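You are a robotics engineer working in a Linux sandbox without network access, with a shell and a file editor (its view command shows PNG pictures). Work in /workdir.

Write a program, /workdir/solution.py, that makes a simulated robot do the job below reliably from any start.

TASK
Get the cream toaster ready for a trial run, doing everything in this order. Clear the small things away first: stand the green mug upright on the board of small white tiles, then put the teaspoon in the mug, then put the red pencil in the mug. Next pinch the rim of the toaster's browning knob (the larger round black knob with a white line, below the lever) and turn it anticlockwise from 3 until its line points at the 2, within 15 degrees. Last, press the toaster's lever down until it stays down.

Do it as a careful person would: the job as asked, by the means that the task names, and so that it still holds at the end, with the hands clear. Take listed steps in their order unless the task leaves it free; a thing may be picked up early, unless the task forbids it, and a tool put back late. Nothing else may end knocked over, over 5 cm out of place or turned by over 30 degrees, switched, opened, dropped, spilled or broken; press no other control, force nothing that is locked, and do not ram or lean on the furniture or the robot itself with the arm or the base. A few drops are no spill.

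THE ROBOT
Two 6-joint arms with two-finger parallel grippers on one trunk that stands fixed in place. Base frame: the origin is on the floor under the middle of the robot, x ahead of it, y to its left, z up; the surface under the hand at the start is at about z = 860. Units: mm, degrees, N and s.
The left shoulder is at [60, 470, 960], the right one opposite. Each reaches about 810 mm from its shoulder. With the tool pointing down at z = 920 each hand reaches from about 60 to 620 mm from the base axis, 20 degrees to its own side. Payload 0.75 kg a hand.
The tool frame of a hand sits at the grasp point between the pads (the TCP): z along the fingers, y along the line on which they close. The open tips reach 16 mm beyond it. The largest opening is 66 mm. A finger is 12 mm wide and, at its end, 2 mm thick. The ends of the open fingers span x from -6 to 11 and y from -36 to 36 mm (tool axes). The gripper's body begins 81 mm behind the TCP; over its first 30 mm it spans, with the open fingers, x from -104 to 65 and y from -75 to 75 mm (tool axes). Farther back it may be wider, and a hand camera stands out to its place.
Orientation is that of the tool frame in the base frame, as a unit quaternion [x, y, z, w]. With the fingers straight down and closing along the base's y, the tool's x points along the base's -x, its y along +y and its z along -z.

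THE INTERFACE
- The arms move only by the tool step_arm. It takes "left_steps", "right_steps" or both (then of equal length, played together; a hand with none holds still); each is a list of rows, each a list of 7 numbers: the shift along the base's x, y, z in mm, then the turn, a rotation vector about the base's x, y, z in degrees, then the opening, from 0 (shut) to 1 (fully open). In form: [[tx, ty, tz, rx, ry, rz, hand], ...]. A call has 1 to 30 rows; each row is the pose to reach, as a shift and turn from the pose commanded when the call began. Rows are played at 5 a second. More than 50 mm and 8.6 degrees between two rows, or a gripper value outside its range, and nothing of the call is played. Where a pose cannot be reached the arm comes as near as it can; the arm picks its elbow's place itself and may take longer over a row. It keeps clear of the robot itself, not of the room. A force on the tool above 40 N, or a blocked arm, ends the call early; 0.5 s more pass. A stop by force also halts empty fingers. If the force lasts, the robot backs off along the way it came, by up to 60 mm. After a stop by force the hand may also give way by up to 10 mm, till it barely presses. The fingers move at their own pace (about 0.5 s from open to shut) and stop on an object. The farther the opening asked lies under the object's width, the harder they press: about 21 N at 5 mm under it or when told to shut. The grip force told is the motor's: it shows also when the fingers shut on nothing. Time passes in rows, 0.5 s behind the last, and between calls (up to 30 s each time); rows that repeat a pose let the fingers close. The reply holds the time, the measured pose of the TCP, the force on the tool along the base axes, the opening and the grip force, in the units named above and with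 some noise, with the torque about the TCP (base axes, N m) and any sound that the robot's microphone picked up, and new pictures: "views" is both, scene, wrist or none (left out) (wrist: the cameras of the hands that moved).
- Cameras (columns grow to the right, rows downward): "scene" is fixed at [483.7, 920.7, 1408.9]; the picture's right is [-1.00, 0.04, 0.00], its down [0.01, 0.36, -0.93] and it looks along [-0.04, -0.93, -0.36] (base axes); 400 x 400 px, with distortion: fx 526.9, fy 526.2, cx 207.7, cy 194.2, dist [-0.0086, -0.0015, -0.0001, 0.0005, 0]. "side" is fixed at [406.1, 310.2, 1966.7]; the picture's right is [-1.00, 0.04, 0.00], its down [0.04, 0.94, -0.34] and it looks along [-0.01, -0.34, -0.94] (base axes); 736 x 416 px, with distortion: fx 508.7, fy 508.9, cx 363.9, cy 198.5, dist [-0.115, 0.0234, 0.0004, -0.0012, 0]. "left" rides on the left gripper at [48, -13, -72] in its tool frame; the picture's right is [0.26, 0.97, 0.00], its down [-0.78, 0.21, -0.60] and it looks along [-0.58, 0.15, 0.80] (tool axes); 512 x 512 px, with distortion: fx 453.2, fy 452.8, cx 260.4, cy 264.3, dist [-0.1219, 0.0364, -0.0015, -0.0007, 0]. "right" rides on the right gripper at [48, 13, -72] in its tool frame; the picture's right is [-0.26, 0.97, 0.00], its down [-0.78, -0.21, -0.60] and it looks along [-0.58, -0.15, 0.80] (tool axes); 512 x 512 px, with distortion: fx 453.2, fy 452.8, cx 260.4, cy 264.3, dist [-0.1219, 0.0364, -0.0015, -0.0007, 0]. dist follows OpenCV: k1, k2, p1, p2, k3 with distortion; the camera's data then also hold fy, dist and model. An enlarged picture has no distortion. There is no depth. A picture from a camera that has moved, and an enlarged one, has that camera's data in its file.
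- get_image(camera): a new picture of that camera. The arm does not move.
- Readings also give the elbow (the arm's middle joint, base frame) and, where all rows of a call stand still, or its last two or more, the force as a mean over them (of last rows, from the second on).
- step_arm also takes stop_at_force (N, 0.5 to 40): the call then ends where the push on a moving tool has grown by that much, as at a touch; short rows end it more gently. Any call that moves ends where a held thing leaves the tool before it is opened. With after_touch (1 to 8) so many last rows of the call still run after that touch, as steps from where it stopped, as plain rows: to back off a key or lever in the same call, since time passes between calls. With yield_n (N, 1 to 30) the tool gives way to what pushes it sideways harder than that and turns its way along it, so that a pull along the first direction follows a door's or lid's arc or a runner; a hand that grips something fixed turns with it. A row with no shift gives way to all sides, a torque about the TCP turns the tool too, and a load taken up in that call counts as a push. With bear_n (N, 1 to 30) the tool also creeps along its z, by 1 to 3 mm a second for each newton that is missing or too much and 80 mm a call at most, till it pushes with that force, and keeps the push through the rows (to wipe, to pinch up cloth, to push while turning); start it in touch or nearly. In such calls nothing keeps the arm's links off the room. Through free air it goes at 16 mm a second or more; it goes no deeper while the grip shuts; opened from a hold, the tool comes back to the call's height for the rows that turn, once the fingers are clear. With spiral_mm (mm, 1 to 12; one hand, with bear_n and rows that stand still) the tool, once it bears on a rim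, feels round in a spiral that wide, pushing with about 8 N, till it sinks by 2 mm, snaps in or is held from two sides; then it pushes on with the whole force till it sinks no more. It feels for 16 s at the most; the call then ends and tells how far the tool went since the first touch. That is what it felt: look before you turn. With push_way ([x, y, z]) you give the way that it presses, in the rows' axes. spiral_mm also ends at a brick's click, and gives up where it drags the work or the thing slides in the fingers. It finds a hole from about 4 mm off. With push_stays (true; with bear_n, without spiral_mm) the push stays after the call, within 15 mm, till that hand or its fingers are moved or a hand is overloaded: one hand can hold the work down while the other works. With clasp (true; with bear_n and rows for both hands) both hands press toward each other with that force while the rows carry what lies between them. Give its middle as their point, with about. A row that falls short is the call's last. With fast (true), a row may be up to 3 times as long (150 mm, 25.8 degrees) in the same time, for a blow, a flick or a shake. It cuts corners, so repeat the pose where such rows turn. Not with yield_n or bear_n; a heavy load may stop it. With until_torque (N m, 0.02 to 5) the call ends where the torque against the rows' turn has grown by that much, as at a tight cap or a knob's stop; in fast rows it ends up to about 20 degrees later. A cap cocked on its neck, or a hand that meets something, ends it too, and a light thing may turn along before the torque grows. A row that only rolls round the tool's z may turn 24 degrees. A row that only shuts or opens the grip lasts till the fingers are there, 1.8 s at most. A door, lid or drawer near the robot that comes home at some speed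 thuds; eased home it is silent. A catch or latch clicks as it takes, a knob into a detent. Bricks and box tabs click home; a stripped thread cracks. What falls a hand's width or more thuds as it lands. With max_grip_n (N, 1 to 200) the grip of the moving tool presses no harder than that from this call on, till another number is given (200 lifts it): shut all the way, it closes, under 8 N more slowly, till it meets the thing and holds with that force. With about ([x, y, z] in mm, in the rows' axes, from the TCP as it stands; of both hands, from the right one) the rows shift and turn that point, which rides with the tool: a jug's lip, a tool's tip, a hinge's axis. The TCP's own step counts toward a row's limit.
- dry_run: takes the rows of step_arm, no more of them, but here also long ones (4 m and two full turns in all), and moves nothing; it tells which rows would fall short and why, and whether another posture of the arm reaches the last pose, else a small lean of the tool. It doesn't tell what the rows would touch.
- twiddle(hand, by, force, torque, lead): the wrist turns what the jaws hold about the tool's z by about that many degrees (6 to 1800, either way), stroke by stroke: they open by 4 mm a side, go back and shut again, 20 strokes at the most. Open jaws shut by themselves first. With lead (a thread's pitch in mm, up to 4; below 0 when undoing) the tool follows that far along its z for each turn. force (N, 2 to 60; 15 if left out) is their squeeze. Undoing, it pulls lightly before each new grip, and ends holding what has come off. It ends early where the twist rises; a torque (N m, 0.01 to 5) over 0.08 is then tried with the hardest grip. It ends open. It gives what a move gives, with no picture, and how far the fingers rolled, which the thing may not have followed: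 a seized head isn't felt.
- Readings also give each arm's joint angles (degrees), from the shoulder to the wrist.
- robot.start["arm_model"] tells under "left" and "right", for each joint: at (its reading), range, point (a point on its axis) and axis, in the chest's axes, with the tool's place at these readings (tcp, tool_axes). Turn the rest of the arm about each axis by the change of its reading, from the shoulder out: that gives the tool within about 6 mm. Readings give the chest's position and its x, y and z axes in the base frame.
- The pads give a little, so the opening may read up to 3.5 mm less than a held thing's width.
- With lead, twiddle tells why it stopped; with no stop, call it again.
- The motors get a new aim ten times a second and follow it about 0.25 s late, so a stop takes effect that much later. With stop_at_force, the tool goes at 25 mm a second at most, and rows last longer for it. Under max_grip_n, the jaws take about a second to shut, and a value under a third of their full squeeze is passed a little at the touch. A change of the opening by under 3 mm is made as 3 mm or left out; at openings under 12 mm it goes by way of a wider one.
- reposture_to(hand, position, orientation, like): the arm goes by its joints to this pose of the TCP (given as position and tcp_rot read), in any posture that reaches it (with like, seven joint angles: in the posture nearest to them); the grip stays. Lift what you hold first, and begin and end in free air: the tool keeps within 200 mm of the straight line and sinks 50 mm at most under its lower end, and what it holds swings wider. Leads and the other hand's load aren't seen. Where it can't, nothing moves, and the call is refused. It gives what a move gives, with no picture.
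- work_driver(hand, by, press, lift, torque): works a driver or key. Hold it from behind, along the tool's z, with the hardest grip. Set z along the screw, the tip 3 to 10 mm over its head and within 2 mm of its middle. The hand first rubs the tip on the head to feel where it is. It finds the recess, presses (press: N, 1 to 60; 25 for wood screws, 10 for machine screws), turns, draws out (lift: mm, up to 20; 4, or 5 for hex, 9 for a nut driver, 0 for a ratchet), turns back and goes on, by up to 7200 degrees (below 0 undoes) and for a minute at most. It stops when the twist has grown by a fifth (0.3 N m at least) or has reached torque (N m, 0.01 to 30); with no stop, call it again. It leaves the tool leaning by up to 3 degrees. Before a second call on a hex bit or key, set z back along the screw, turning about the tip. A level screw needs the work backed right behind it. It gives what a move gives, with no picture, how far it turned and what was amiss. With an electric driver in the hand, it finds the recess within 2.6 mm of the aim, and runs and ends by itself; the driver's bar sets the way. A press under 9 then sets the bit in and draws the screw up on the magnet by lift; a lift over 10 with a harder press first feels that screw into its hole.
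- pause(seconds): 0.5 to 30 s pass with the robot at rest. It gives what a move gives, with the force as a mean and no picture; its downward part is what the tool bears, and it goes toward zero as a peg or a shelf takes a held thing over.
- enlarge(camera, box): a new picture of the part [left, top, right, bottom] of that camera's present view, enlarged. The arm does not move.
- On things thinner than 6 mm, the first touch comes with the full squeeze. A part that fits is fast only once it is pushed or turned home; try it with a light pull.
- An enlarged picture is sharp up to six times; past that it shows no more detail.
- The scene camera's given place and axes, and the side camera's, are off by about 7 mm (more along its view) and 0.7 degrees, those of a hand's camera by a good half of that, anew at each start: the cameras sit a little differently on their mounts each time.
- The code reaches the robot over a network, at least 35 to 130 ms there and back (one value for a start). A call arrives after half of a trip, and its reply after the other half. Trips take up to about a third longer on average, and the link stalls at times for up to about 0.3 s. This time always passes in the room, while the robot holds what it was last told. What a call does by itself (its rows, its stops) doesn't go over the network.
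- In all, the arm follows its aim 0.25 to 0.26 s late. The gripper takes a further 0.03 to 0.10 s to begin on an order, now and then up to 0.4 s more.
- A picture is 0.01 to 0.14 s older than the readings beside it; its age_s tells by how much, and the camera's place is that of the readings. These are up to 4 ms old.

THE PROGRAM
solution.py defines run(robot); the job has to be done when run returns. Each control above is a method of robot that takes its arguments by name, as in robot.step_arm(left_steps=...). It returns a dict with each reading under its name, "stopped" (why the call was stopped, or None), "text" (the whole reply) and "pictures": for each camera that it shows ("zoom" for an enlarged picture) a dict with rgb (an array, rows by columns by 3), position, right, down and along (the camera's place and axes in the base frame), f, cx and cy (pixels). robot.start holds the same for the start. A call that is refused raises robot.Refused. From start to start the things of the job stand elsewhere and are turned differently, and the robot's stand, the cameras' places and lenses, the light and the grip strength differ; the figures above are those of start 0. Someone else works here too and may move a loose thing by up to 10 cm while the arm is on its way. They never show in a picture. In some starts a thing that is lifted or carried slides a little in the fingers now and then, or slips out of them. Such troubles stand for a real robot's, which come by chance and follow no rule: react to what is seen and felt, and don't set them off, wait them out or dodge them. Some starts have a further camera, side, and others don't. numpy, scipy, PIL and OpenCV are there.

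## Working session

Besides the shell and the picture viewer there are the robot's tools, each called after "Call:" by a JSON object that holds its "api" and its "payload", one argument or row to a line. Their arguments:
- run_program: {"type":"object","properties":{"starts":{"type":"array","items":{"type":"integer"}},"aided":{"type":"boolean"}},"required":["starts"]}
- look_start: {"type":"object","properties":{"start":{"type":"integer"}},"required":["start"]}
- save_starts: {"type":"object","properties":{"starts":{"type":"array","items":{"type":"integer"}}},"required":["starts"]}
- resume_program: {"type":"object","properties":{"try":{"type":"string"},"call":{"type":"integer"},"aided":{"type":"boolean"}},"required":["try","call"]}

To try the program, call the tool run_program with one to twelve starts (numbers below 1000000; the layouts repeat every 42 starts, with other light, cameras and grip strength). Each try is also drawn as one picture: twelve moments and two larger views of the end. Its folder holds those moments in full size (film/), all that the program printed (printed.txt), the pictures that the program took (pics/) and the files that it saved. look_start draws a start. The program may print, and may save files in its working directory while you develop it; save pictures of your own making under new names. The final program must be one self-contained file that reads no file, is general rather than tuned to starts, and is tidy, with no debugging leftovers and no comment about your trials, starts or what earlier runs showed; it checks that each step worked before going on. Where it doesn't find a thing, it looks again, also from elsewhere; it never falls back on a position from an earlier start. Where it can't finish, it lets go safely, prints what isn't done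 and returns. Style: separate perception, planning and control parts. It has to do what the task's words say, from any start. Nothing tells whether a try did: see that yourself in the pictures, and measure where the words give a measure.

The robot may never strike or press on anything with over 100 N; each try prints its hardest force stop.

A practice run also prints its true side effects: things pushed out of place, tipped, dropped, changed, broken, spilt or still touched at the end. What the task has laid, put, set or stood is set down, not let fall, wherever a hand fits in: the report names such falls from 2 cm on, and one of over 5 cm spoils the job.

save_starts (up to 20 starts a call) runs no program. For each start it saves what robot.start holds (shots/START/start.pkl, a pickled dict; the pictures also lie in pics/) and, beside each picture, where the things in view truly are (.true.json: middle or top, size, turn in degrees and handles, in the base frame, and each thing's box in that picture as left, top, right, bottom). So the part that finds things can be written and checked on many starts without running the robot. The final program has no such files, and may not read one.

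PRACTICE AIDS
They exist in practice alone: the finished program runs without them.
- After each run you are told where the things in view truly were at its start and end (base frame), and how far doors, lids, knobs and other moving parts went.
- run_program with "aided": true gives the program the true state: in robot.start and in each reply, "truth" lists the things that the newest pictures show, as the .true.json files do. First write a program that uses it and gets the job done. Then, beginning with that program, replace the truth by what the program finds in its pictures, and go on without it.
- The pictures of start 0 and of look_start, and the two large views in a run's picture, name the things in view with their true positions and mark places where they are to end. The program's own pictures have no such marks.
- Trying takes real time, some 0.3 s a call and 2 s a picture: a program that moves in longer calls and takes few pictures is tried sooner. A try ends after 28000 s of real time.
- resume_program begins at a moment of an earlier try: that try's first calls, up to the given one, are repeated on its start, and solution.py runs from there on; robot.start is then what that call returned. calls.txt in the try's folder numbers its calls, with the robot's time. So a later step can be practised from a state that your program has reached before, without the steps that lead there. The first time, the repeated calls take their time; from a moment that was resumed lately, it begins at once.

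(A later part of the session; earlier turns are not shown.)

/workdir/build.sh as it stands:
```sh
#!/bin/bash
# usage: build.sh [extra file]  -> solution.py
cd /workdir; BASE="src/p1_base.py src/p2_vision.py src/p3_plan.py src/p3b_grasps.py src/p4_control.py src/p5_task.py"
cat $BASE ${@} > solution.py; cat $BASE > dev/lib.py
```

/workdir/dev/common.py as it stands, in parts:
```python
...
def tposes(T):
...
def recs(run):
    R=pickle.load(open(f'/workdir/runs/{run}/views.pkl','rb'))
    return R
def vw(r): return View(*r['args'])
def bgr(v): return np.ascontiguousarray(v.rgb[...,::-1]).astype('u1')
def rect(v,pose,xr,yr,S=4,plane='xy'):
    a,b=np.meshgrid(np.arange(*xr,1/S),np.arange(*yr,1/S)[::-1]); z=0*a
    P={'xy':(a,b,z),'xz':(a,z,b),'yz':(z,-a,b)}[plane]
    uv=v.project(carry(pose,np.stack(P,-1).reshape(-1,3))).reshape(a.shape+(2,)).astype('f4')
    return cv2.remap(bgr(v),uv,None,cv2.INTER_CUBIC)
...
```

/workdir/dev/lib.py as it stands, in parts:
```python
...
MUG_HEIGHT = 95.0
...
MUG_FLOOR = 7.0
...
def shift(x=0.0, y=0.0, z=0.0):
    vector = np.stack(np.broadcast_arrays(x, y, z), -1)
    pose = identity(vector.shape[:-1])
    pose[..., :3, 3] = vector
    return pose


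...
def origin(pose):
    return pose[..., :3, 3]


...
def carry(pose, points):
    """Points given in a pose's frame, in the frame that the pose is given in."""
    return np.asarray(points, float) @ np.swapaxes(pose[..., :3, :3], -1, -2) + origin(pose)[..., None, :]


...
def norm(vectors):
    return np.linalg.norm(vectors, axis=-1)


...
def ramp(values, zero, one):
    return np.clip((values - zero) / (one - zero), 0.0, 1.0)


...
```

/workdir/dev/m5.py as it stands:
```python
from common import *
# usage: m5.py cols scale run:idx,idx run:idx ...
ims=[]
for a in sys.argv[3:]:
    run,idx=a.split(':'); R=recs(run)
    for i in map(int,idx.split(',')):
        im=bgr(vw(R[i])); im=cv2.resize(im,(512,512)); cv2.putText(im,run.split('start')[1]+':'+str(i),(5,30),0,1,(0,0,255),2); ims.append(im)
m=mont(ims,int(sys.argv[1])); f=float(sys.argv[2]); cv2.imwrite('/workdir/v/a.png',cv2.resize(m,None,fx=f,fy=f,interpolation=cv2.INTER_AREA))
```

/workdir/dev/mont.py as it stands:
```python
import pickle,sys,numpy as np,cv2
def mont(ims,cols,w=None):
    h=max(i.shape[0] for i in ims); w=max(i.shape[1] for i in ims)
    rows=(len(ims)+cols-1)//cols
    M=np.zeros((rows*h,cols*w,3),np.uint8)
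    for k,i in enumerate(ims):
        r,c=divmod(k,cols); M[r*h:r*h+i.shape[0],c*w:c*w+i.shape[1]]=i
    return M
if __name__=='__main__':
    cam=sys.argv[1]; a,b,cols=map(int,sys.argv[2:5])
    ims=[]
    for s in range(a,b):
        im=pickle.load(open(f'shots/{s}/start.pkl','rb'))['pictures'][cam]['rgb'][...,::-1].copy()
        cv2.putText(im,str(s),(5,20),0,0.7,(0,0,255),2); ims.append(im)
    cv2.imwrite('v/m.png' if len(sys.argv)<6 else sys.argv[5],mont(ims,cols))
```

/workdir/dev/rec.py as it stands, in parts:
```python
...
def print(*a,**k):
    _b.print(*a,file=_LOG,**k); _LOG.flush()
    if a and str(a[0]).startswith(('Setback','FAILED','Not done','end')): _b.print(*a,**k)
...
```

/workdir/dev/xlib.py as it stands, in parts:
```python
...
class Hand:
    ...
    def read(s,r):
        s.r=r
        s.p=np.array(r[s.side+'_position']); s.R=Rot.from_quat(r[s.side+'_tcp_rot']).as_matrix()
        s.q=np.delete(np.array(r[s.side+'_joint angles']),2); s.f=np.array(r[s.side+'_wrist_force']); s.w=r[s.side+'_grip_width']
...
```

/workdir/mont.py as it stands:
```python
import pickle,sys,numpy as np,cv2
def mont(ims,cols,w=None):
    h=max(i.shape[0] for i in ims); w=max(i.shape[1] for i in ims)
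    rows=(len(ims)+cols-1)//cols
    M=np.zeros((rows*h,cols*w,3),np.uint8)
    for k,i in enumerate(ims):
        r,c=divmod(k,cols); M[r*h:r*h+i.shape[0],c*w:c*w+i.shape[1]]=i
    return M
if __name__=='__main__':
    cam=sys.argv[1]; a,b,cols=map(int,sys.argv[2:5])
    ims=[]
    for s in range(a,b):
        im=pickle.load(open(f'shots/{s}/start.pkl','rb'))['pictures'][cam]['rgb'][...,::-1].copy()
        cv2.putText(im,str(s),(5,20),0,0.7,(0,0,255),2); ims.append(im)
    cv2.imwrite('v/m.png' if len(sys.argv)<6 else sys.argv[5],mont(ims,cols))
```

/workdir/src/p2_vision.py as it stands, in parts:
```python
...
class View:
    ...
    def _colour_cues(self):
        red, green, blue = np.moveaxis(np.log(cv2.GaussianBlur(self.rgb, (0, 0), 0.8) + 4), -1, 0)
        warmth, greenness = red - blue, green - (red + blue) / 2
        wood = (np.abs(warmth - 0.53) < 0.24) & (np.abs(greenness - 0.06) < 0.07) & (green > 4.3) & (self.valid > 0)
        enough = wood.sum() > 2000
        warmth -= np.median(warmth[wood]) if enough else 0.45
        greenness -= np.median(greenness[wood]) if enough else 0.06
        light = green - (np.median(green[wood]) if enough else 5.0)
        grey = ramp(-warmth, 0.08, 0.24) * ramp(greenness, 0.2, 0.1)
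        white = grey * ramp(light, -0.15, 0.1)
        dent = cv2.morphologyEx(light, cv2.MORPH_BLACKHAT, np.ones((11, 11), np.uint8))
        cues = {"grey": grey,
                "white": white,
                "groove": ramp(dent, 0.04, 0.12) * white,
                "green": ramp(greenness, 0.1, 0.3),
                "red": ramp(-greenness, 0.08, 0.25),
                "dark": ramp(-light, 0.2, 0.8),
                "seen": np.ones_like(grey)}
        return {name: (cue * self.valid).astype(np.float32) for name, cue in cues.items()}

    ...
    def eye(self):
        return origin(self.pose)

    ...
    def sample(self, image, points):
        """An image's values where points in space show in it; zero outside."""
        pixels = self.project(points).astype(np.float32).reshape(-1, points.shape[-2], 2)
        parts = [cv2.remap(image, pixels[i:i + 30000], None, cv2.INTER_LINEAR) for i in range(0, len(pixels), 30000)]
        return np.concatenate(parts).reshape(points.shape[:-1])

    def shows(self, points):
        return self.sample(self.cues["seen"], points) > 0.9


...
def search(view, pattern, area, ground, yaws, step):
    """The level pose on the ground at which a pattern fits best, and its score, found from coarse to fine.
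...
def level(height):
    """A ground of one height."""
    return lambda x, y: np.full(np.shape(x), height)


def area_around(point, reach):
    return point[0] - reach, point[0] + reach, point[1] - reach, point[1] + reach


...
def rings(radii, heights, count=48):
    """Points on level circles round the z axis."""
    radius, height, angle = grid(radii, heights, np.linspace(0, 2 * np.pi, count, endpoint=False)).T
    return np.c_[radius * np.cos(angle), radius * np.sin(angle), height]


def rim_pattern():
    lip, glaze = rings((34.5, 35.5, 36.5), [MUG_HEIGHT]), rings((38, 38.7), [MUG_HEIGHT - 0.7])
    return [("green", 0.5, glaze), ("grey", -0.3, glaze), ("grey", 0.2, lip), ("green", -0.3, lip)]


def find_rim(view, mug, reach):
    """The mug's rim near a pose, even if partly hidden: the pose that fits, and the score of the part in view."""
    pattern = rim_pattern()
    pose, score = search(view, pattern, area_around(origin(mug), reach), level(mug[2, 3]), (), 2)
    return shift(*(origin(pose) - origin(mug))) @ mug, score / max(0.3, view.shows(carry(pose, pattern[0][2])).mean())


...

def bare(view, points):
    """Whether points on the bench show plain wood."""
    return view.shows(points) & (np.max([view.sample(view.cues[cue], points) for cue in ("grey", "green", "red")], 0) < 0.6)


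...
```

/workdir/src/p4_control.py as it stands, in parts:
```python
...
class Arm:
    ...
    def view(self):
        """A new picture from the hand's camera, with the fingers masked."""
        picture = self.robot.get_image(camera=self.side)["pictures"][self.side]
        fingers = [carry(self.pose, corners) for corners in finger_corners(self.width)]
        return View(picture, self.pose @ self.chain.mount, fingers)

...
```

View /workdir/v/a.png

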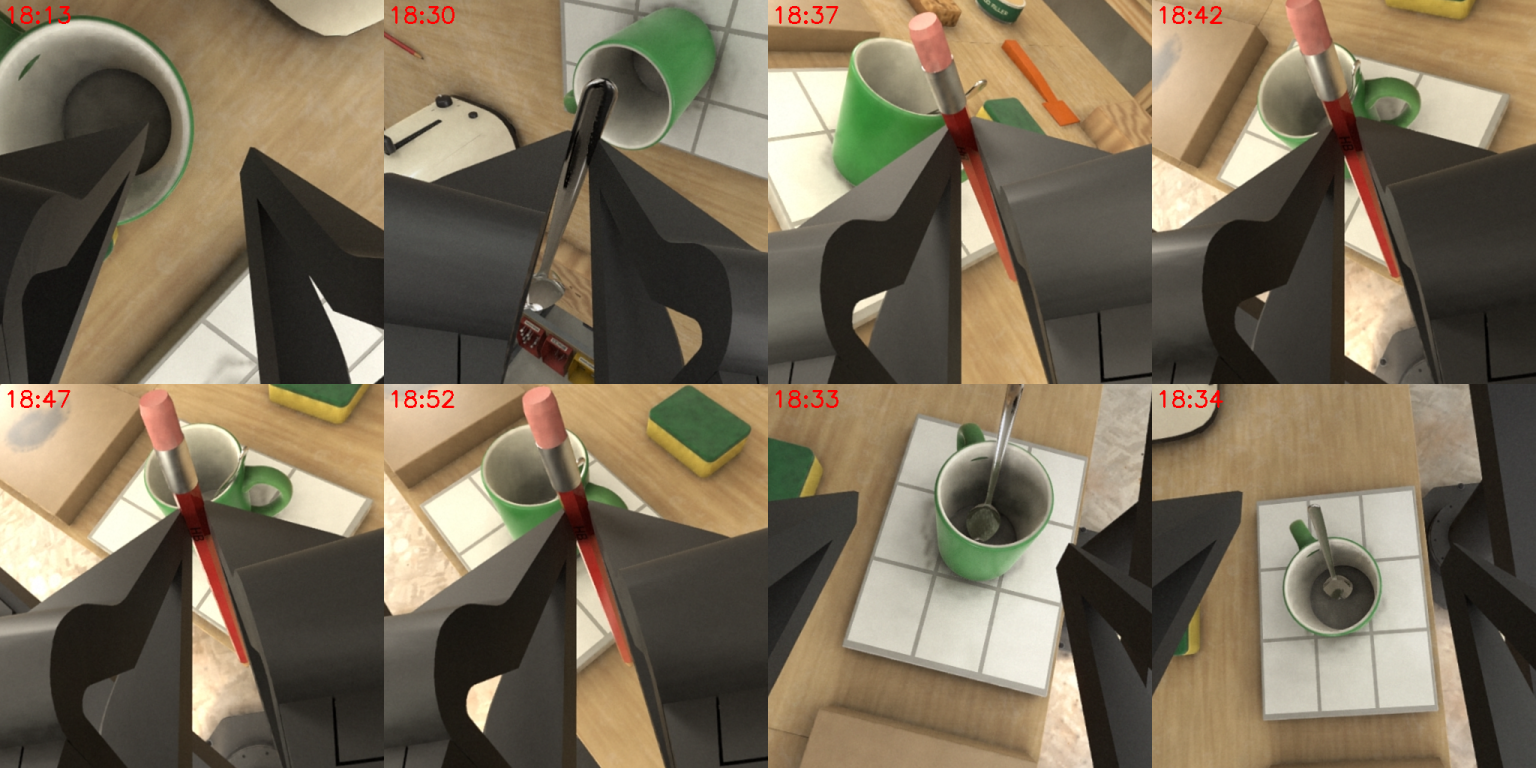

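```bash
cd /workdir/dev; cat > m6.py <<'E'
from common import *
# usage: m6.py cols scale run:idx,idx ... shows picture + cues (R=red,G=green,B=grey)
ims=[]
for a in sys.argv[3:]:
    run,idx=a.split(':'); R=recs(run)
    for i in map(int,idx.split(',')):
        v=vw(R[i]); im=cv2.resize(bgr(v),(512,512)); cv2.putText(im,run.split('start')[1]+':'+str(i),(5,30),0,1,(0,0,255),2); ims.append(im)
        c=np.stack([v.cues['grey'],v.cues['green'],v.cues['red']],-1)*255; c[v.valid==0]=60; ims.append(cv2.resize(c.astype('u1'),(512,512)))
m=mont(ims,int(sys.argv[1])); f=float(sys.argv[2]); cv2.imwrite('/workdir/v/a.png',cv2.resize(m,None,fx=f,fy=f,interpolation=cv2.INTER_AREA))
E
python m6.py 4 0.7 014_start6:30,36,46,55 014_start18:26,42; cd ..; cut -c1-200 runs/014_start0/log.txt | head -40;  cut -c1-200 runs/014_start5/log.txt | head -70
```

```text
== getting the bearings 0 0
   see hint board v0s 0.92 d933 el34 [18.4 -3.3  0.   0.4]
   see hint toaster v0s 0.87 d1274 el26 [25.7 -5.7  0.   0.5]
   see toaster v11r 0.65 d364 el50 [ 4.  -0.4  0.   1.1]
   board [0.9 1.5 0.  0.1] [array([-0.3,  0.1, -0.1, -0.2,  0.6, -3.8]), array([ 0.9,  0.3, -0. , -2.4, -0.9, -1.2])]
== standing the mug on the tile board 33 88.9
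   see hint mug v0s 0.68 d1105 el30 [22.1 -0.4  0.   5.9]
   see mug v12r 0.82 d283 el63 [-0.1 -0.4  0.   4. ]
   see mug v13r 0.72 d332 el67 [ 0.1 -1.1  0.   1. ]
  plan carry the mug right 106 tilt 48 lean 32 [ 45.  48.  52. -27.  28.  -7.]
   see rim mug v14r 0.14 d179 el54 [7.4 4.9 0.  1. ]
Setback: the mug is no longer where it was.
   see mug v15r 0.80 d330 el66 [-0.   0.9  0.  -2.3]
   see mug v16r 0.76 d311 el69 [-0.5  0.8  0.  -0.4]
  plan carry the mug right 103 tilt 48 lean 32 [ 45.  49.  50. -29.  30.  -4.]
   see rim mug v17r 0.17 d180 el55 [ 6.7  4.4  0.  -0.4]
Setback: the mug is no longer where it was.
   see mug v18r 0.80 d335 el66 [-0.8  1.   0.   0. ]
   see mug v19r 0.78 d308 el68 [-0.1  1.5  0.   1.5]
  plan carry the mug right 104 tilt 48 lean 32 [ 45.  48.  51. -26.  29.  -8.]
   see rim mug v20r 0.17 d180 el55 [6.5 4.4 0.  1.5]
Setback: the mug is no longer where it was.
   see mug v21r 0.76 d331 el67 [-0.7  1.4  0.  -2.2]
   see mug v22r 0.72 d320 el70 [-0.2  0.2  0.   0.6]
  plan carry the mug right 104 tilt 48 lean 32 [ 45.  48.  51. -28.  29.  -6.]
   see rim mug v23r 0.15 d180 el55 [6.9 4.7 0.  0.6]
Setback: the mug is no longer where it was.
   see mug v24r 0.76 d306 el70 [-0.2  0.9  0.   2. ]
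   see mug v25r 0.81 d312 el70 [-0.5  0.6  0.  -0.2]
  plan carry the mug right 103 tilt 48 lean 32 [ 45.  49.  50. -29.  30.  -5.]
   see rim mug v26r 0.16 d179 el55 [ 7.1  4.9  0.  -0.2]
Setback: the mug is no longer where it was.
   see mug v27r 0.81 d312 el66 [-0.8 -0.7  0.  -0.3]
FAILED
end 91 211.7
== getting the bearings 0 0
   see hint board v0s 0.65 d1756 el26 [ -1.9 -44.4   0.   -0.1]
   see hint toaster v0s 0.65 d2066 el22 [ 10.9 -79.6   0.    4. ]
   see toaster v11r 0.46 d363 el49 [-4.1  3.5  0.  -1.2]
   see toaster v12r 0.75 d382 el47 [-2.3  2.9  0.   0.8]
   board [-3.9  1.4  0.  -0.5] [array([ 0.5,  0.3, -0.2, -1.6,  1.3,  0.2]), array([-0.6, -0.3,  0.1,  2.6,  0.2,  0.8])]
== standing the mug on the tile board 33 81.5
   see hint mug v0s 0.60 d1823 el26 [  15.1  -43.1    0.  -157.3]
   see mug v13l 0.73 d316 el73 [-5.6  0.3  0.  -0.4]
  plan carry the mug left 68 tilt 18 lean 40 [ 21.  45.  52.   3.  40. 106.]
   see rim mug v14l 0.40 d225 el68 [-4.9 -0.1  0.  -0.4]
  width 3.9
   peek gripped v15 w 3.9 F [-24.1, 8.1, -0.5]  [('mug', [771.0, 205.0, 926.0], -83.0, 36)]
   peek carried v16 w 3.9 F [19.3, -4.0, -0.4]  [('mug', [420.0, 330.0, 942.0], -134.0, 3)]
   peek down v17 w 3.6 F [7.2, 4.3, 36.1]  [('mug', [420.0, 329.0, 930.0], -135.0, 0)]
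   see mug v18l 0.57 d304 el71 [-5.4  0.9  0.  -1.7]
== putting the teaspoon in the mug 59 124.4
   see hint spoon v0s 0.22 d1778 el26 [203.6 171.7   0.   70.9]
   see hint spoon v19s 0.22 d1778 el26 [203.6 171.7   0.   70.9]
   see hint spoon v20l 0.41 d364 el79 [-4.8  0.3  0.  -1. ]
   see spoon v21l 0.93 d245 el79 [-3.5  1.2  0.  -0.2]
  plan put the spoon in the mug left 23 tilt 10 lean 0 [ 55.  38.  68. -10.  71.  78.]
  width 7.5
   peek lifted v22 w 7.5 F [-0.8, 0.6, -9.6]  [('teaspoon', [437.0, 69.0, 938.0], 20.0, 0)]
   see rim mug v23l 0.32 d341 el60 [-5.1  1.6  0.  -1.7]
   peek above v24 w 7.5 F [9.3, -13.0, 2.4] [ 1.8 -0.8  1.3 -0.4 -0.2  0.1] [('teaspoon', [443.0, 349.0, 1080.0], -138.0, 81)]
   peek inside v25 w 7.5 F [1.5, -2.1, 6.8] [ 3.5 -2.6  0.2  0.2 -0.2  0.2] [('mug', [421.0, 329.0, 930.0], -135.0, 0), ('teaspoon', [440.0, 343.0, 965.0], -141.0, 81)]
   see mug v26l 0.73 d291 el68 [-5.6  1.1  0.   2.3]
  in mug? spoon [17.6 11.6 72. ] 68
== putting the pencil in the mug 86 172.4
   see hint pencil v0s 0.03 d2174 el21 [  3.9 -68.9   0.    3.2]
   see hint pencil v28s 0.02 d2174 el21 [  4.3 -69.1   0.    3.4]
   see hint pencil v29l 0.87 d364 el66 [ 2.8  2.8  0.  -0.1]
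   see pencil v30l 0.96 d285 el73 [3.6 3.6 0.  0.5]
  plan shift the pencil right 44 tilt 10 lean 0 [  47.   32.   80.   -6.   60. -145.]
  plan shift the pencil right 44 tilt 10 lean 0 [  47.   32.   80.   -6.   60. -145.]
  width 6.0
   peek lifted v32 w 6.0 F [1.1, 0.7, -8.3]  [('pencil', [445.0, -97.0, 933.0], 15.0, 2)]
   see pencil v33r 0.96 d268 el81 [-2.7  4.8  0.  -0.2]
  plan put the pencil in the mug left 28 tilt 20 lean 0 [ 45.  41.  65.  16.  61. -51.]
  width 6.0
   peek lifted v34 w 6.0 F [-2.1, 1.5, -9.7]  [('pencil', [435.0, -33.0, 935.0], 90.0, 2)]
   see rim mug v35l 0.20 d330 el67 [-6.3  1.6  0.   2.3]
Setback: the mug is no longer where it was.
   see mug v36l 0.68 d297 el67 [-5.8  2.   0.   2.5]
  in mug? pencil [   1.6 -375.4  -18. ] 0
   see pencil v38l 0.83 d286 el76 [-3.7  7.3  0.  -0.2]
  plan put the pencil in the mug left 27 tilt 20 lean 0 [ 45.  40.  66.  16.  60. -52.]
  width 6.0
   peek lifted v39 w 6.0 F [0.6, -0.2, -8.7]  [('pencil', [436.0, -32.0, 932.0], 90.0, 1)]
   see rim mug v40l 0.23 d369 el71 [-6.1  1.1  0.   2.5]
Setback: the mug is no longer where it was.
   see mug v41l 0.57 d305 el69 [-5.5  0.3  0.  -1.6]
  in mug? pencil [   3.6 -373.4  -18. ] 0
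   see pencil v43l 0.84 d264 el78 [-3.8  7.4  0.  -0.4]
  plan put the pencil in the mug left 27 tilt 20 lean 0 [ 45.  40.  66.  16.  60. -52.]
  width 0.0
Setback: the fingers did not get hold of the pencil.
   see mug v44l 0.39 d301 el68 [-3.2  0.1  0.  -2.9]
   see mug v45l 0.47 d308 el71 [-2.7  1.9  0.   1. ]
   see mug v46l 0.60 d304 el70 [-4.7  2.1  0.   4.4]
  in mug? pencil [  98.6 -379.4  -18. ] 126
   see pencil v48l 0.97 d295 el68 [-3.5  2.7  0.   0.5]
   see pencil v49l 0.93 d259 el71 [-3.2  6.9  0.   0.5]
   see pencil v50l 0.95 d286 el76 [-2.9  5.5  0.   0.6]
  plan shift the pencil right 80 tilt 30 lean 0 [ 33.  48.  55.  28.  61. 115.]
  plan shift the pencil right 80 tilt 30 lean 0 [ 33.  48.  55.  28.  61. 115.]
  width 5.5
   peek lifted v52 w 5.5 F [0.6, 0.1, -7.8]  [('pencil', [532.0, -40.0, 929.0], 87.0, 137)]
   see pencil v53r 0.96 d266 el71 [ 2.9  5.5  0.  -0.4]
```

View /workdir/v/a.png

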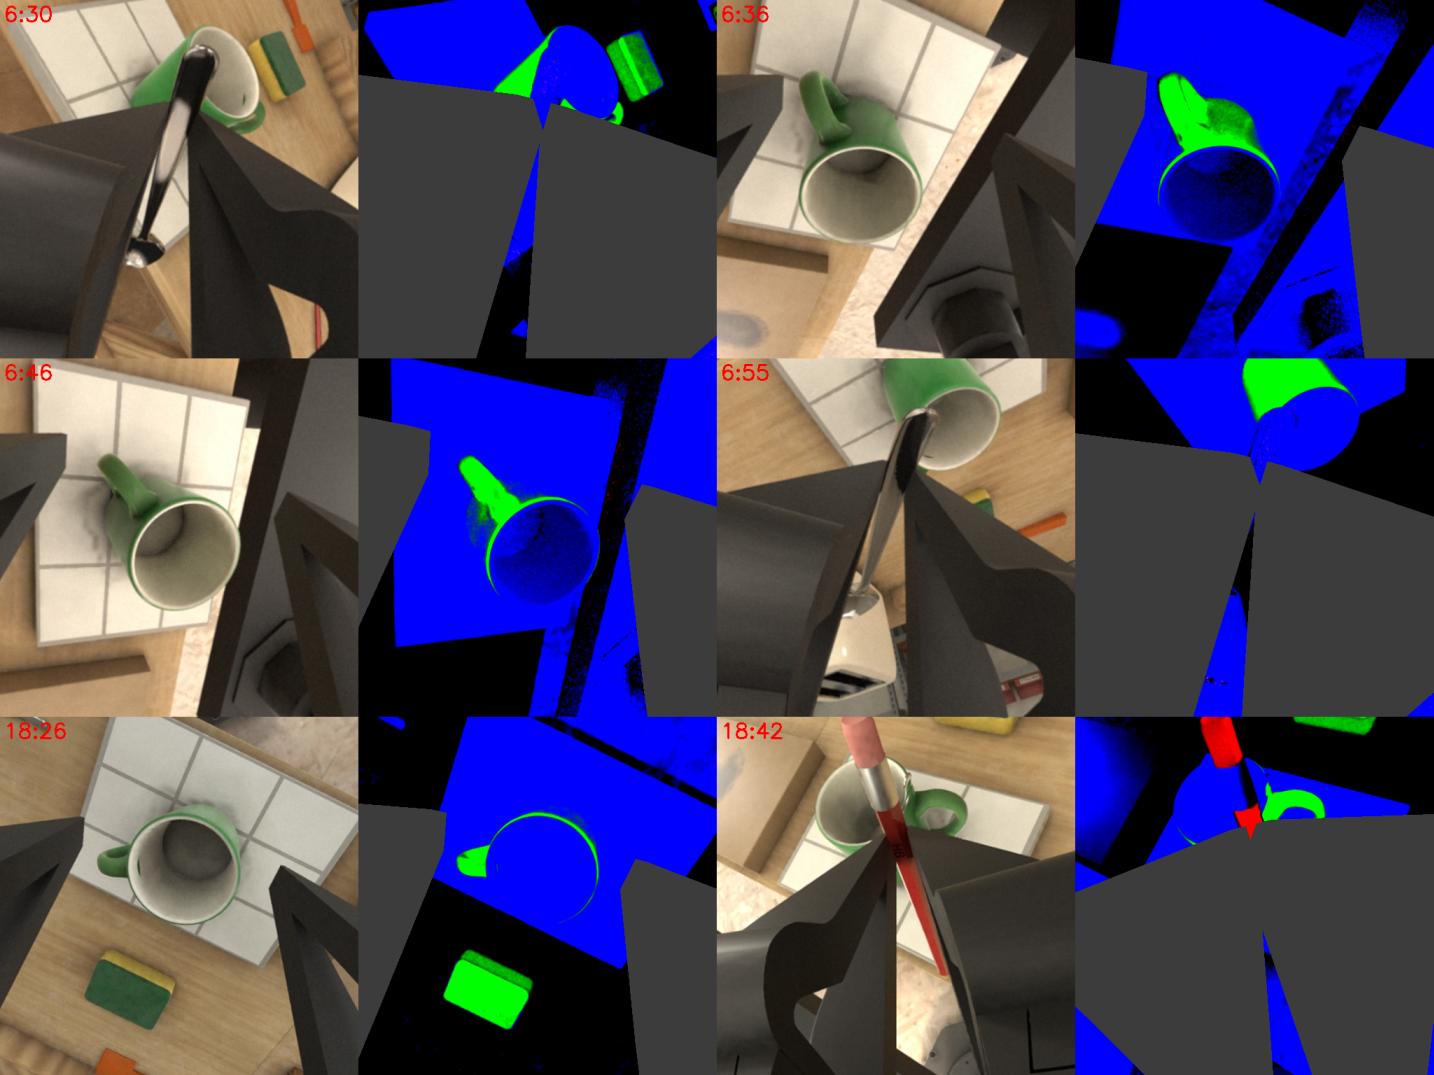

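```bash
cd /workdir/dev; cat > m7.py <<'E'
from common import *
ims=[]
for a in sys.argv[1:]:
    run,idx=a.split(':'); R=recs(run)
    for i in map(int,idx.split(',')):
        v=vw(R[i]); mug=tposes(R[i]['truth'])['mug']; p,s=find_rim(v,mug,14)
        im=rect(v,p@shift(z=95),(-55,55),(-55,55),2.4)
        b,g,r=np.moveaxis(np.log(cv2.GaussianBlur(im.astype('f4'),(0,0),1.0)+4),-1,0)
        gr=g-(r+b)/2
        cv2.putText(im,run.split('start')[1]+':'+str(i),(5,20),0,.6,(0,0,255),2)
        ims.append(np.vstack([im,cv2.applyColorMap(np.clip((gr+0.05)/0.3*255,0,255).astype('u1'),cv2.COLORMAP_TURBO)]))
cv2.imwrite('/workdir/v/a.png',mont(ims,6))
E
python m7.py 014_start6:30,36,46,55 014_start18:26,42,47,13 014_start0:14 014_start5:14,35,44
```

```text
(no output)
```

View /workdir/v/a.png

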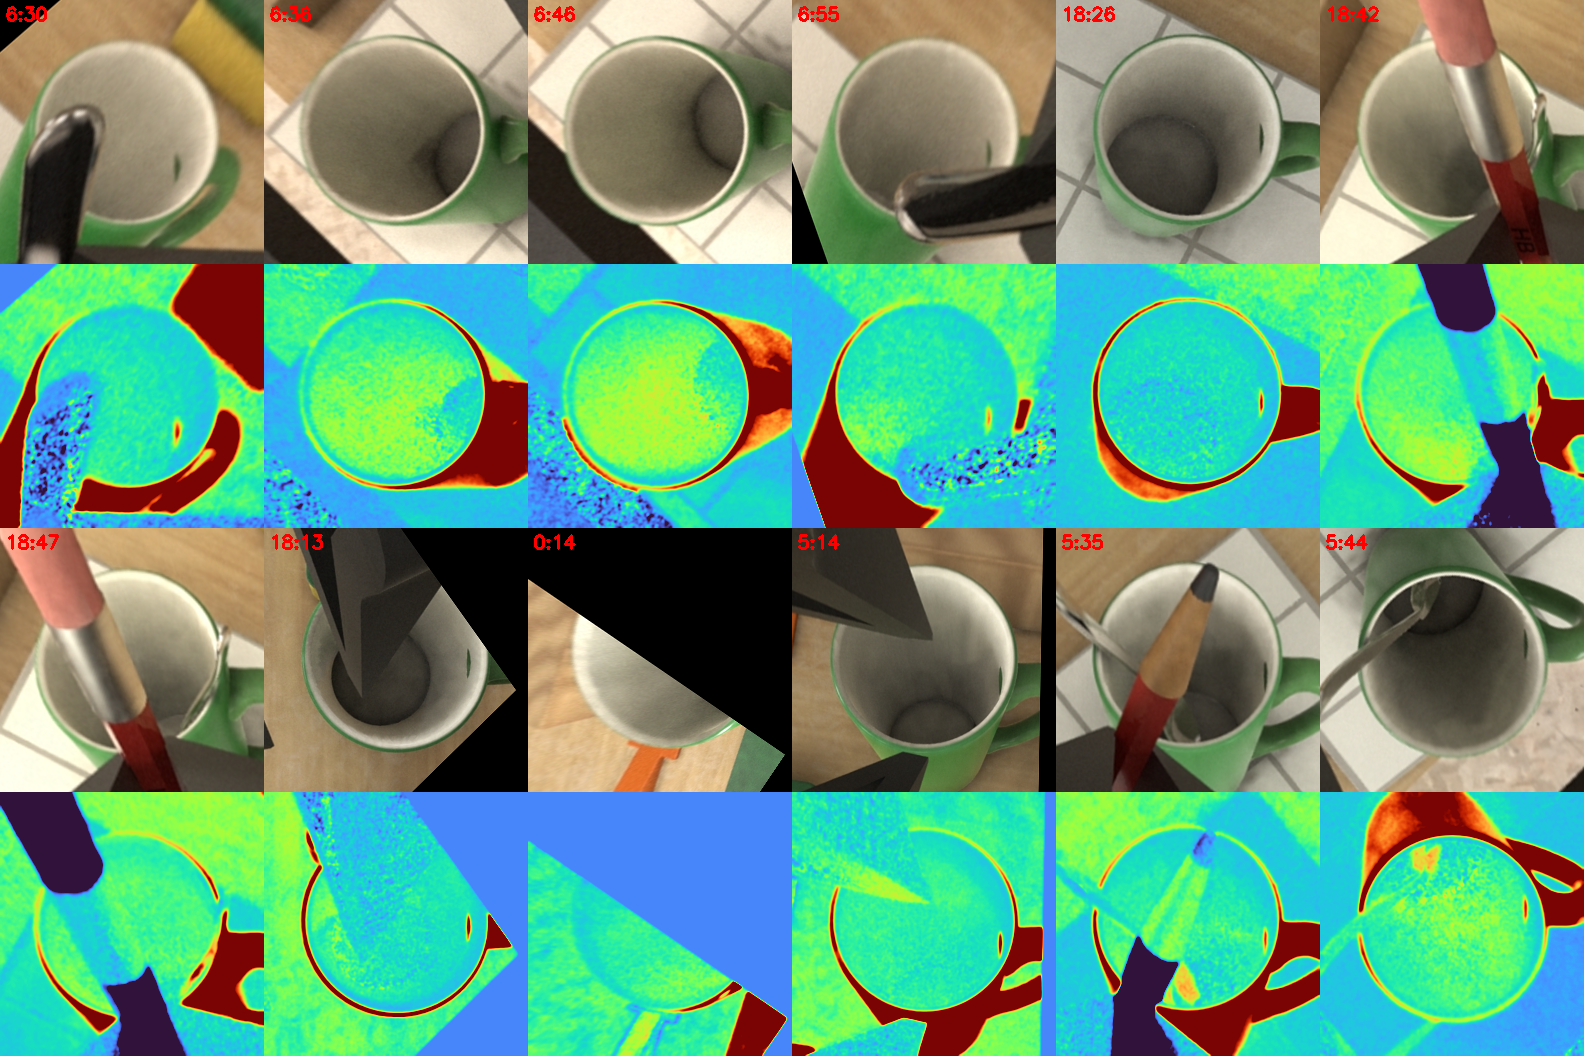

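```bash
cd /workdir/dev; python m5.py 4 0.7 014_start18:31,32,18,19 014_start5:24,25,43,48; grep -n "" ../runs/014_start5/calls.txt | sed -n '150,152p' | cut -c1-200; python - <<'E'
from common import *
R=recs('014_start18'); print(R[31]['truth']['teaspoon'], R[36]['truth']['pencil'])
E
```

```text
150:150 330.0 s step_arm
151:151 331.9 s step_arm
152:152 335.8 s step_arm
{'name': 'teaspoon', 'centre': [378.0, 242.0, 1076.0], 'size': [140.0, 29.0, 14.0], 'yaw': 127.0, 'tilt': 89, 'foot_top_z': [1006.0, 1146.0], 'handles': [[378.0, 241.0, 1095.0]]} {'name': 'pencil', 'centre': [456.0, -241.0, 934.0], 'size': [172.0, 8.0, 8.0], 'yaw': 76.0, 'tilt': 24, 'foot_top_z': [929.0, 939.0]}
```

View /workdir/v/a.png

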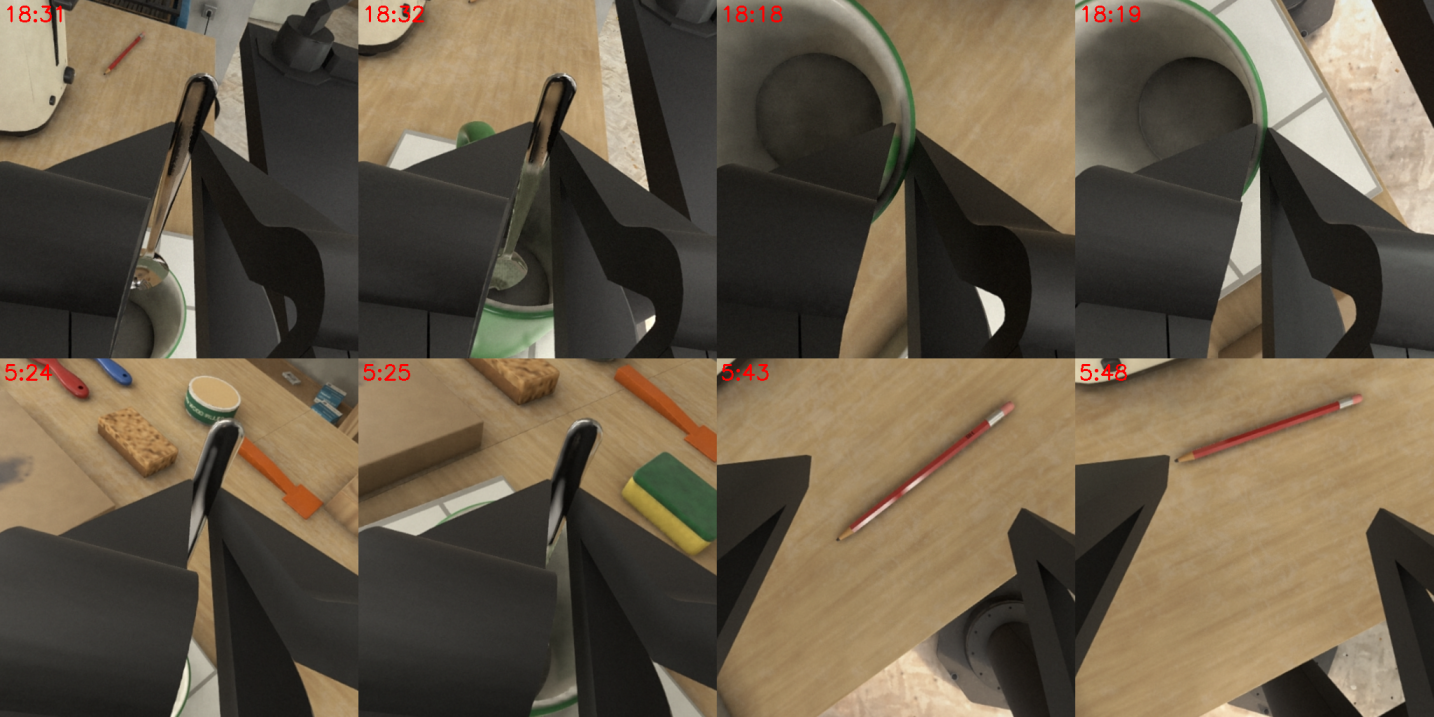

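```bash
cd /workdir; grep get_image runs/014_start5/calls.txt | sed -n '42,45p'; sed -n '136,150p' runs/014_start5/calls.txt | tr '\n' ';'; cat > solution.py <<'E'
def run(robot):
    for r in (robot.start, robot.get_image(camera="scene"), robot.get_image(camera="left")):
        print(r["time"], r.get("left_position"), r.get("left_grip_width"), [(t["centre"], t["yaw"], t.get("tilt")) for t in r.get("truth") or [] if t["name"] == "pencil"])
E
```

```text
156 339.9 s get_image
158 344.4 s get_image
171 369.1 s get_image
173 371.0 s get_image
136 297.5 s step_arm;137 297.5 s get_image;138 301.5 s step_arm;139 301.7 s get_image;140 308.0 s step_arm;141 309.4 s step_arm;142 311.7 s step_arm;143 313.1 s step_arm;144 315.2 s step_arm;145 315.3 s get_image;146 320.2 s step_arm;147 320.2 s get_image;148 325.0 s step_arm;149 327.8 s step_arm;150 330.0 s step_arm;
```

```bash
cd /workdir; sed -n '157,171p' runs/014_start5/calls.txt | tr '\n' ';'
```

```text
157 344.4 s step_arm;158 344.4 s get_image;159 350.5 s step_arm;160 351.9 s step_arm;161 352.8 s step_arm;162 353.8 s step_arm;163 354.9 s step_arm;164 355.8 s step_arm;165 358.0 s step_arm;166 359.3 s step_arm;167 360.7 s step_arm;168 362.6 s step_arm;169 367.7 s step_arm;170 369.1 s step_arm;171 369.1 s get_image;
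```

Call:
{"api": "resume_program", "payload": {
  "try": "014_start5",
  "call": 160,
  "aided": true
}}

```text
start 5: the program crashed; ended at 352 s after 2 calls; force stops 0; side effects: none; picture: runs/015_start5/film.png
truly, at the start (base frame, mm): mug middle [752.0, 201.0, 907.0], turned -81.0 degrees; tile sample board middle [433.0, 341.0, 871.0], turned -96.0 degrees; teaspoon middle [436.0, 68.0, 867.0], turned 20.0 degrees; pencil middle [448.0, -98.0, 864.0], turned 15.0 degrees; toaster lever middle [711.0, 34.0, 986.0], slid to -0.0 (shut 0.0, open 76.0); marked panel middle [470.0, 624.0, 875.0], turned -90.0 degrees
truly, at the end (base frame, mm): mug middle [421.0, 329.0, 930.0], turned -135.0 degrees; tile sample board middle [433.0, 341.0, 871.0], turned -97.0 degrees; teaspoon middle [452.0, 354.0, 954.0], turned -139.0 degrees; pencil middle [533.0, -37.0, 864.0], turned 87.0 degrees; toaster lever middle [711.0, 34.0, 986.0], slid to -0.0 (shut 0.0, open 76.0); toaster middle [742.0, 34.0, 955.0], turned -90.0 degrees; grout sponge middle [670.0, 334.0, 876.0]; vacuum lifter plunger middle [852.0, -116.0, 914.0], slid to -0.0 (shut 0.0, open 20.0)
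truly, parts that move: toaster lever slides from 0 (shut) to 76 (open) mm: -0 at the start, -0 to -0 on the way, -0 at the end; vacuum lifter plunger slides from 0 (shut) to 20 (open) mm: -0 at the start, -0 to -0 on the way, -0 at the end
351.9 [438.4, 28.4, 929.5] 35.9 [([533.0, -37.0, 864.0], 87.0, 126)]
Traceback (most recent call last):
  File "solution.py", line 3, in run
    print(r["time"], r.get("left_position"), r.get("left_grip_width"), [(t["centre"], t["yaw"], t.get("tilt")) for t in r.get("truth") or [] if t["name"] == "pencil"])
          ~^^^^^^^^
KeyError: 'time'
```

```bash
cd /workdir && python - <<'E'
import re
p='src/p2_vision.py'; s=open(p).read()
s=s.replace('''        dent = cv2.morphologyEx(light, cv2.MORPH_BLACKHAT, np.ones((11, 11), np.uint8))
''','''        dent, ridge = (cv2.morphologyEx(light, kind, np.ones((11, 11), np.uint8))
                       for kind in (cv2.MORPH_BLACKHAT, cv2.MORPH_TOPHAT))
''')
s=s.replace('''                "green": ramp(greenness, 0.1, 0.3),
''','''                "streak": ramp(dent + ridge, 0.08, 0.2),
                "green": ramp(greenness, 0.06, 0.22),
''')
s=s.replace('''    """The mug's rim near a pose, even if partly hidden: the pose that fits, and the score of the part in view."""
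    pattern = rim_pattern()
    pose, score = search(view, pattern, area_around(origin(mug), reach), level(mug[2, 3]), (), 2)
    return shift(*(origin(pose) - origin(mug))) @ mug, score / max(0.3, view.shows(carry(pose, pattern[0][2])).mean())
''','''    """The mug's rim near a pose, even if partly hidden: the pose that fits, and the share of the lip that shows there."""
    pose, _ = search(view, rim_pattern(), area_around(origin(mug), reach), level(mug[2, 3]), (), 2)
    lip, beyond = (carry(pose, rings([radius], [MUG_HEIGHT])) for radius in (36, 39))
    blue = cv2.GaussianBlur(view.rgb[..., 2], (0, 0), 0.7)
    in_view = view.shows(lip) & view.shows(beyond)
    bright = (view.sample(blue, lip) > 1.1 * view.sample(blue, beyond)) & (view.sample(view.cues["grey"], lip) > 0.5)
    return shift(*(origin(pose) - origin(mug))) @ mug, (bright & in_view).sum() / max(in_view.sum(), 16)
''')
s=s.replace('''def bare(view, points):''','''def stick_inside(view, mug, cue):
    """How clearly a line of some cue leads from the mug's floor up to its rim."""
    floor = rings((0, 10, 19, 27), [MUG_FLOOR + 4], 16)[:, None, None]
    lines = floor + (rings([32], [MUG_HEIGHT], 90)[:, None] - floor) * np.linspace(0, 1, 24)[:, None]
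    points = carry(mug, lines.reshape(-1, 24, 3))
    rays = points - view.eye
    entries = view.eye + rays * (mug[2, 3] + MUG_HEIGHT - view.eye[2]) / rays[..., 2:]
    open_to_view = (norm(entries[..., :2] - origin(mug)[:2]) < 31) & view.shows(points)
    spacing = norm(entries[:, -1] - entries[:, 0]) / 23
    covered = (view.sample(view.cues[cue], points) * open_to_view).sum(1) * spacing
    return (covered / np.maximum(open_to_view.sum(1) * spacing, 30)).max()


def bare(view, points):''')
open(p,'w').write(s)
E
./build.sh; cd dev; cat > t16.py <<'E'
from common import *
import os
for run in sys.argv[1:]:
    R=recs(run); out=[]
    for i,r in enumerate(R):
        if 'side' not in r or 'mug' not in r['truth']: continue
        T=r['truth']; mug=tposes(T)['mug']
        if T['mug'].get('tilt',0)>1 or not('look' in r.get('by',[]) or 'move_mug' in r.get('by',[])[:3]): continue
        v=vw(r); d=v.eye-origin(mug); vis=v.shows(carry(mug,rings([38],[95]))).mean()
        if vis<0.3 or norm(d)>400: continue
        p,s=find_rim(v,mug,14)
        neg=max(find_rim(v,shift(45*np.cos(a),45*np.sin(a))@mug,14)[1] for a in np.arange(6)*1.047)
        ins=[int(norm((np.array(T[k]['centre'])-origin(mug))[:2])<40 and T[k]['centre'][2]<990) if k in T else 0 for k in('teaspoon','pencil')]
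        el=np.degrees(np.arcsin(d[2]/norm(d)))
        out.append('%d e%.0f v%.1f r%.2f/%.2f'%(i,el,vis,s,neg)+(' S%d:%.2f'%(ins[0],stick_inside(v,p,'streak')) if vis>.9 and r['width']>20 else ''))
    print(run,' | '.join(out))
E
python t16.py 014_start18 014_start5 014_start6
```

```text
014_start18 12 e68 v1.0 r0.92/0.12 S0:0.24 | 13 e84 v0.7 r0.86/0.19 | 15 e69 v1.0 r1.00/0.08 S0:0.20 | 16 e66 v1.0 r1.00/0.13 S0:0.16 | 17 e84 v0.6 r0.89/0.19 | 20 e73 v1.0 r1.00/0.17 S0:0.24 | 21 e70 v1.0 r0.85/0.13 S0:0.20 | 22 e84 v0.6 r0.89/0.12 | 26 e78 v1.0 r0.83/0.22 S0:0.36 | 27 e67 v1.0 r1.00/0.19 S0:0.21 | 30 e63 v0.9 r0.87/0.28 | 33 e69 v1.0 r0.62/0.33 S1:0.99 | 34 e83 v1.0 r0.77/0.29 S1:0.86 | 37 e49 v1.0 r0.56/0.06 | 38 e69 v1.0 r0.62/0.34 S1:0.96 | 39 e84 v1.0 r0.60/0.44 S1:0.82 | 42 e60 v0.8 r0.61/0.23 | 43 e68 v1.0 r0.69/0.33 S1:1.00 | 44 e84 v1.0 r0.90/0.27 S1:0.81 | 47 e61 v0.8 r0.54/0.45 | 48 e63 v1.0 r0.98/0.39 S1:1.00 | 49 e82 v1.0 r0.85/0.27 S1:0.85 | 52 e58 v1.0 r0.73/0.21 | 53 e69 v1.0 r0.90/0.29 S1:0.87 | 54 e88 v1.0 r0.79/0.46 S1:0.67 | 56 e70 v1.0 r0.65/0.34 S1:0.98 | 57 e85 v1.0 r0.94/0.41 S1:0.77
014_start5 13 e72 v1.0 r1.00/0.15 S0:0.32 | 14 e67 v0.8 r0.74/0.11 | 18 e70 v1.0 r0.54/0.27 S0:0.18 | 23 e60 v0.8 r0.97/0.25 | 26 e67 v1.0 r0.81/0.33 S1:1.00 | 27 e81 v1.0 r0.73/0.33 S1:0.83 | 35 e66 v1.0 r0.93/0.18 | 36 e66 v1.0 r0.81/0.29 S1:0.75 | 37 e86 v1.0 r0.65/0.33 S1:0.80 | 40 e70 v0.8 r0.78/0.27 | 41 e69 v1.0 r0.54/0.24 S1:0.88 | 42 e84 v1.0 r0.83/0.35 S1:0.74 | 44 e69 v1.0 r0.58/0.40 S1:0.82 | 45 e71 v1.0 r0.62/0.44 S1:0.77 | 46 e70 v1.0 r0.73/0.29 S1:0.90 | 47 e84 v1.0 r0.67/0.30 S1:0.77 | 55 e67 v0.9 r0.68/0.55 | 56 e68 v1.0 r0.50/0.23 S1:0.82 | 57 e85 v1.0 r0.62/0.49 S1:0.90 | 60 e68 v0.9 r0.73/0.34 | 61 e60 v1.0 r0.60/0.21 S1:0.97 | 62 e83 v1.0 r0.54/0.33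 S1:0.86
014_start6 12 e65 v1.0 r1.00/0.08 S0:0.16 | 14 e61 v1.0 r1.00/0.06 S0:0.11 | 15 e66 v1.0 r0.96/0.12 S0:0.14 | 16 e82 v0.6 r0.53/0.06 | 19 e67 v1.0 r1.00/0.14 S0:0.19 | 20 e72 v1.0 r1.00/0.10 S0:0.25 | 21 e71 v0.6 r0.00/0.00 | 25 e69 v1.0 r0.92/0.38 S0:0.17 | 30 e49 v0.8 r0.57/0.09 | 31 e64 v1.0 r0.54/0.23 S0:0.25 | 32 e81 v1.0 r0.58/0.33 S0:0.41 | 35 e57 v0.8 r0.53/0.18 | 36 e66 v1.0 r0.58/0.12 S0:0.25 | 37 e66 v1.0 r0.56/0.22 S0:0.25 | 38 e67 v1.0 r0.56/0.27 S0:0.24 | 39 e83 v1.0 r0.60/0.44 S0:0.40 | 41 e73 v1.0 r0.54/0.25 S0:0.25 | 42 e86 v1.0 r0.60/0.45 S0:0.48 | 45 e67 v0.9 r0.85/0.28 | 46 e67 v1.0 r0.62/0.23 S0:0.29 | 47 e68 v1.0 r0.58/0.43 S0:0.31 | 48 e67 v1.0 r0.58/0.31 S0:0.31 | 51 e68 v1.0 r0.56/0.21 S0:0.26 | 52 e84 v1.0 r0.62/0.27 S0:0.42 | 55 e58 v0.8 r0.91/0.39 | 56 e68 v1.0 r0.56/0.23 S0:0.19 | 57 e83 v1.0 r0.62/0.41 S0:0.36
```

```bash
cd /workdir/dev; python m6.py 4 0.6 014_start6:21,16; cat t10.py t11.py; python t10.py mug 2>&1 | tail -42 | awk '{printf "%s; ", $0} END {print ""}' | cut -c1-2500
```

```text
from common import *
F=dict(mug=find_mug,toaster=find_toaster_top)
for s in range(40):
    st=start(s); P=tposes(truth(s)); v=View(st['pictures']['scene']); t=time.time()
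    out=f'{s:2d}'
    for k,f in F.items():
        p,sc=f(v,WORK_AREA,level(860.)); d=step_between(P[k],p); y=wrapped(yaw_of(p)-yaw_of(P[k])); y=wrapped(2*y)/2 if k=='pencil' else y
        out+=' | %s %4.0f %4.0f %4.0f %.2f%s'%(k[:3],d[0],d[1],y,sc,'*' if norm(d[:2])>60 else ' ')
    print(out,'%.1fs'%(time.time()-t),end='\n' if s%2 else '   ',flush=True)
from common import *
R=recs('008_start0'); P=tposes(truth(0))
F=dict(mug=find_mug,spoon=find_spoon,pencil=find_pencil,toaster=find_toaster,top=find_toaster_top); P['top']=P['toaster']
for i in range(1,21):
    v=vw(R[i]); out=f'{i:2d}'; t=time.time()
    for k,f in F.items():
        p,sc=f(v,WORK_AREA,level(860.))
        if p is None: out+=' | none'; continue
        d=step_between(P[k],p); y=wrapped(yaw_of(p)-yaw_of(P[k])); y=wrapped(2*y)/2 if k=='pencil' else y
        out+=' | %s %5.1f %5.1f %4.0f %.2f '%(k[:3],d[0],d[1],y,sc) if norm(d[:2])<60 else ' | %s        ---       %.2f*'%(k[:3],sc)
    print(out,'%.1fs'%(time.time()-t),flush=True)
 0 | mug   23   -2    1 0.68  | toa   26   -6    0 0.87  1.5s    1 | mug    6   -1   -7 0.66  | toa    1    1   -0 0.94  1.7s;  2 | mug   -1  -11   -4 0.66  | toa   -4  -16    0 0.82  1.5s    3 | mug   20   -2   -5 0.68  | toa   18   -0    0 0.95  1.6s;  4 | mug   -1  -18   -4 0.72  | toa    1  -28   -3 0.79  1.6s    5 | mug   15  -48 -152 0.61  | toa   11  -80    4 0.65* 1.4s;  6 | mug   -8    9   10 0.63  | toa  -13   10    2 0.88  1.6s    7 | mug   10  -13 -178 0.73  | toa    6  -21    0 0.93  1.5s;  8 | mug    5   13   -8 0.71  | toa    4   18    0 0.94  1.5s    9 | mug   19   -5 -127 0.73  | toa   17   -7   -0 0.93  1.5s; 10 | mug    3   -9   -9 0.64  | toa   -3   -9    0 0.79  1.5s   11 | mug   -1   38   -4 0.74  | toa   -7   56    0 0.90  1.6s; 12 | mug   -0   16    3 0.69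  | toa   -1   20    0 0.97  1.4s   13 | mug    8  -15   -1 0.68  | toa    4  -22    0 0.75  1.4s; 14 | mug  -12   -3   -3 0.73  | toa  -13   -1    1 0.95  1.6s   15 | mug   -4    6    4 0.63  | toa   -7    7    0 0.76  1.4s; 16 | mug   13   -4    4 0.69  | toa   11  -10    1 0.93  1.5s   17 | mug    3  -21    9 0.63  | toa   -3  -32    0 0.81  1.5s; 18 | mug   -1   -0   -7 0.69  | toa   -6    5   -1 0.96  1.5s   19 | mug  -18  -33    9 0.63  | toa  -27  -45    0 0.92  1.4s; 20 | mug   10  -17    8 0.65  | toa    6  -33    0 0.88  1.5s   21 | mug   -7  -27   -1 0.67  | toa   -8  -38   -0 0.80  1.4s; 22 | mug   -5  -14    2 0.69  | toa   -4  -24    0 0.97  1.5s   23 | mug    7   24    3 0.65  | toa    4   35   -0 0.85  1.6s; 24 | mug    5  -12   -7 0.68  | toa    7  -16   -4 0.79  1.5s   25 | mug  -10   18    3 0.76  | toa  -20   48    0 0.78  1.4s; 26 | mug    0  -12    9 0.69  | toa    2  -14    0 0.97  1.5s   27 | mug    5  -17    5 0.68  | toa   12  -36    0 0.86  1.5s; 28 | mug    1   -8    5 0.70  | toa   -5   -9   -0 0.75  1.3s   29 | mug   23  -18    4 0.70  | toa   36  -37    0 0.98  1.4s; 30 | mug    5   15  -32 0.67  | toa   -4   37    0 0.74  1.5s   31 | mug  -25   20    7 0.68  | toa  -39   34    2 0.83  1.4s; 32 | mug   -5  -46    3 0.68  | toa  -31  -76   -0 0.73* 1.3s   33 | mug    9  -16  142 0.72  | toa    4  -31    1 0.77  1.4s; 34 | mug   -3  -36 -151 0.65  | toa  -11  -47    0 0.89  1.4s   35 | mug   -1  -23   -2 0.66  | toa   -1  -32    2 0.61  1.4s; 36 | mug   -6  -33   -1 0.67  | toa   -0  -54    1 0.93  1.5s   37 | mug    5   13  -21 0.71  | toa    3   19   -0 0.76  1.5s; 38 | mug    4   23   37 0.67  | toa   -1   28   -0 0.84  1.5s   39 | mug    8   -6   -6
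```

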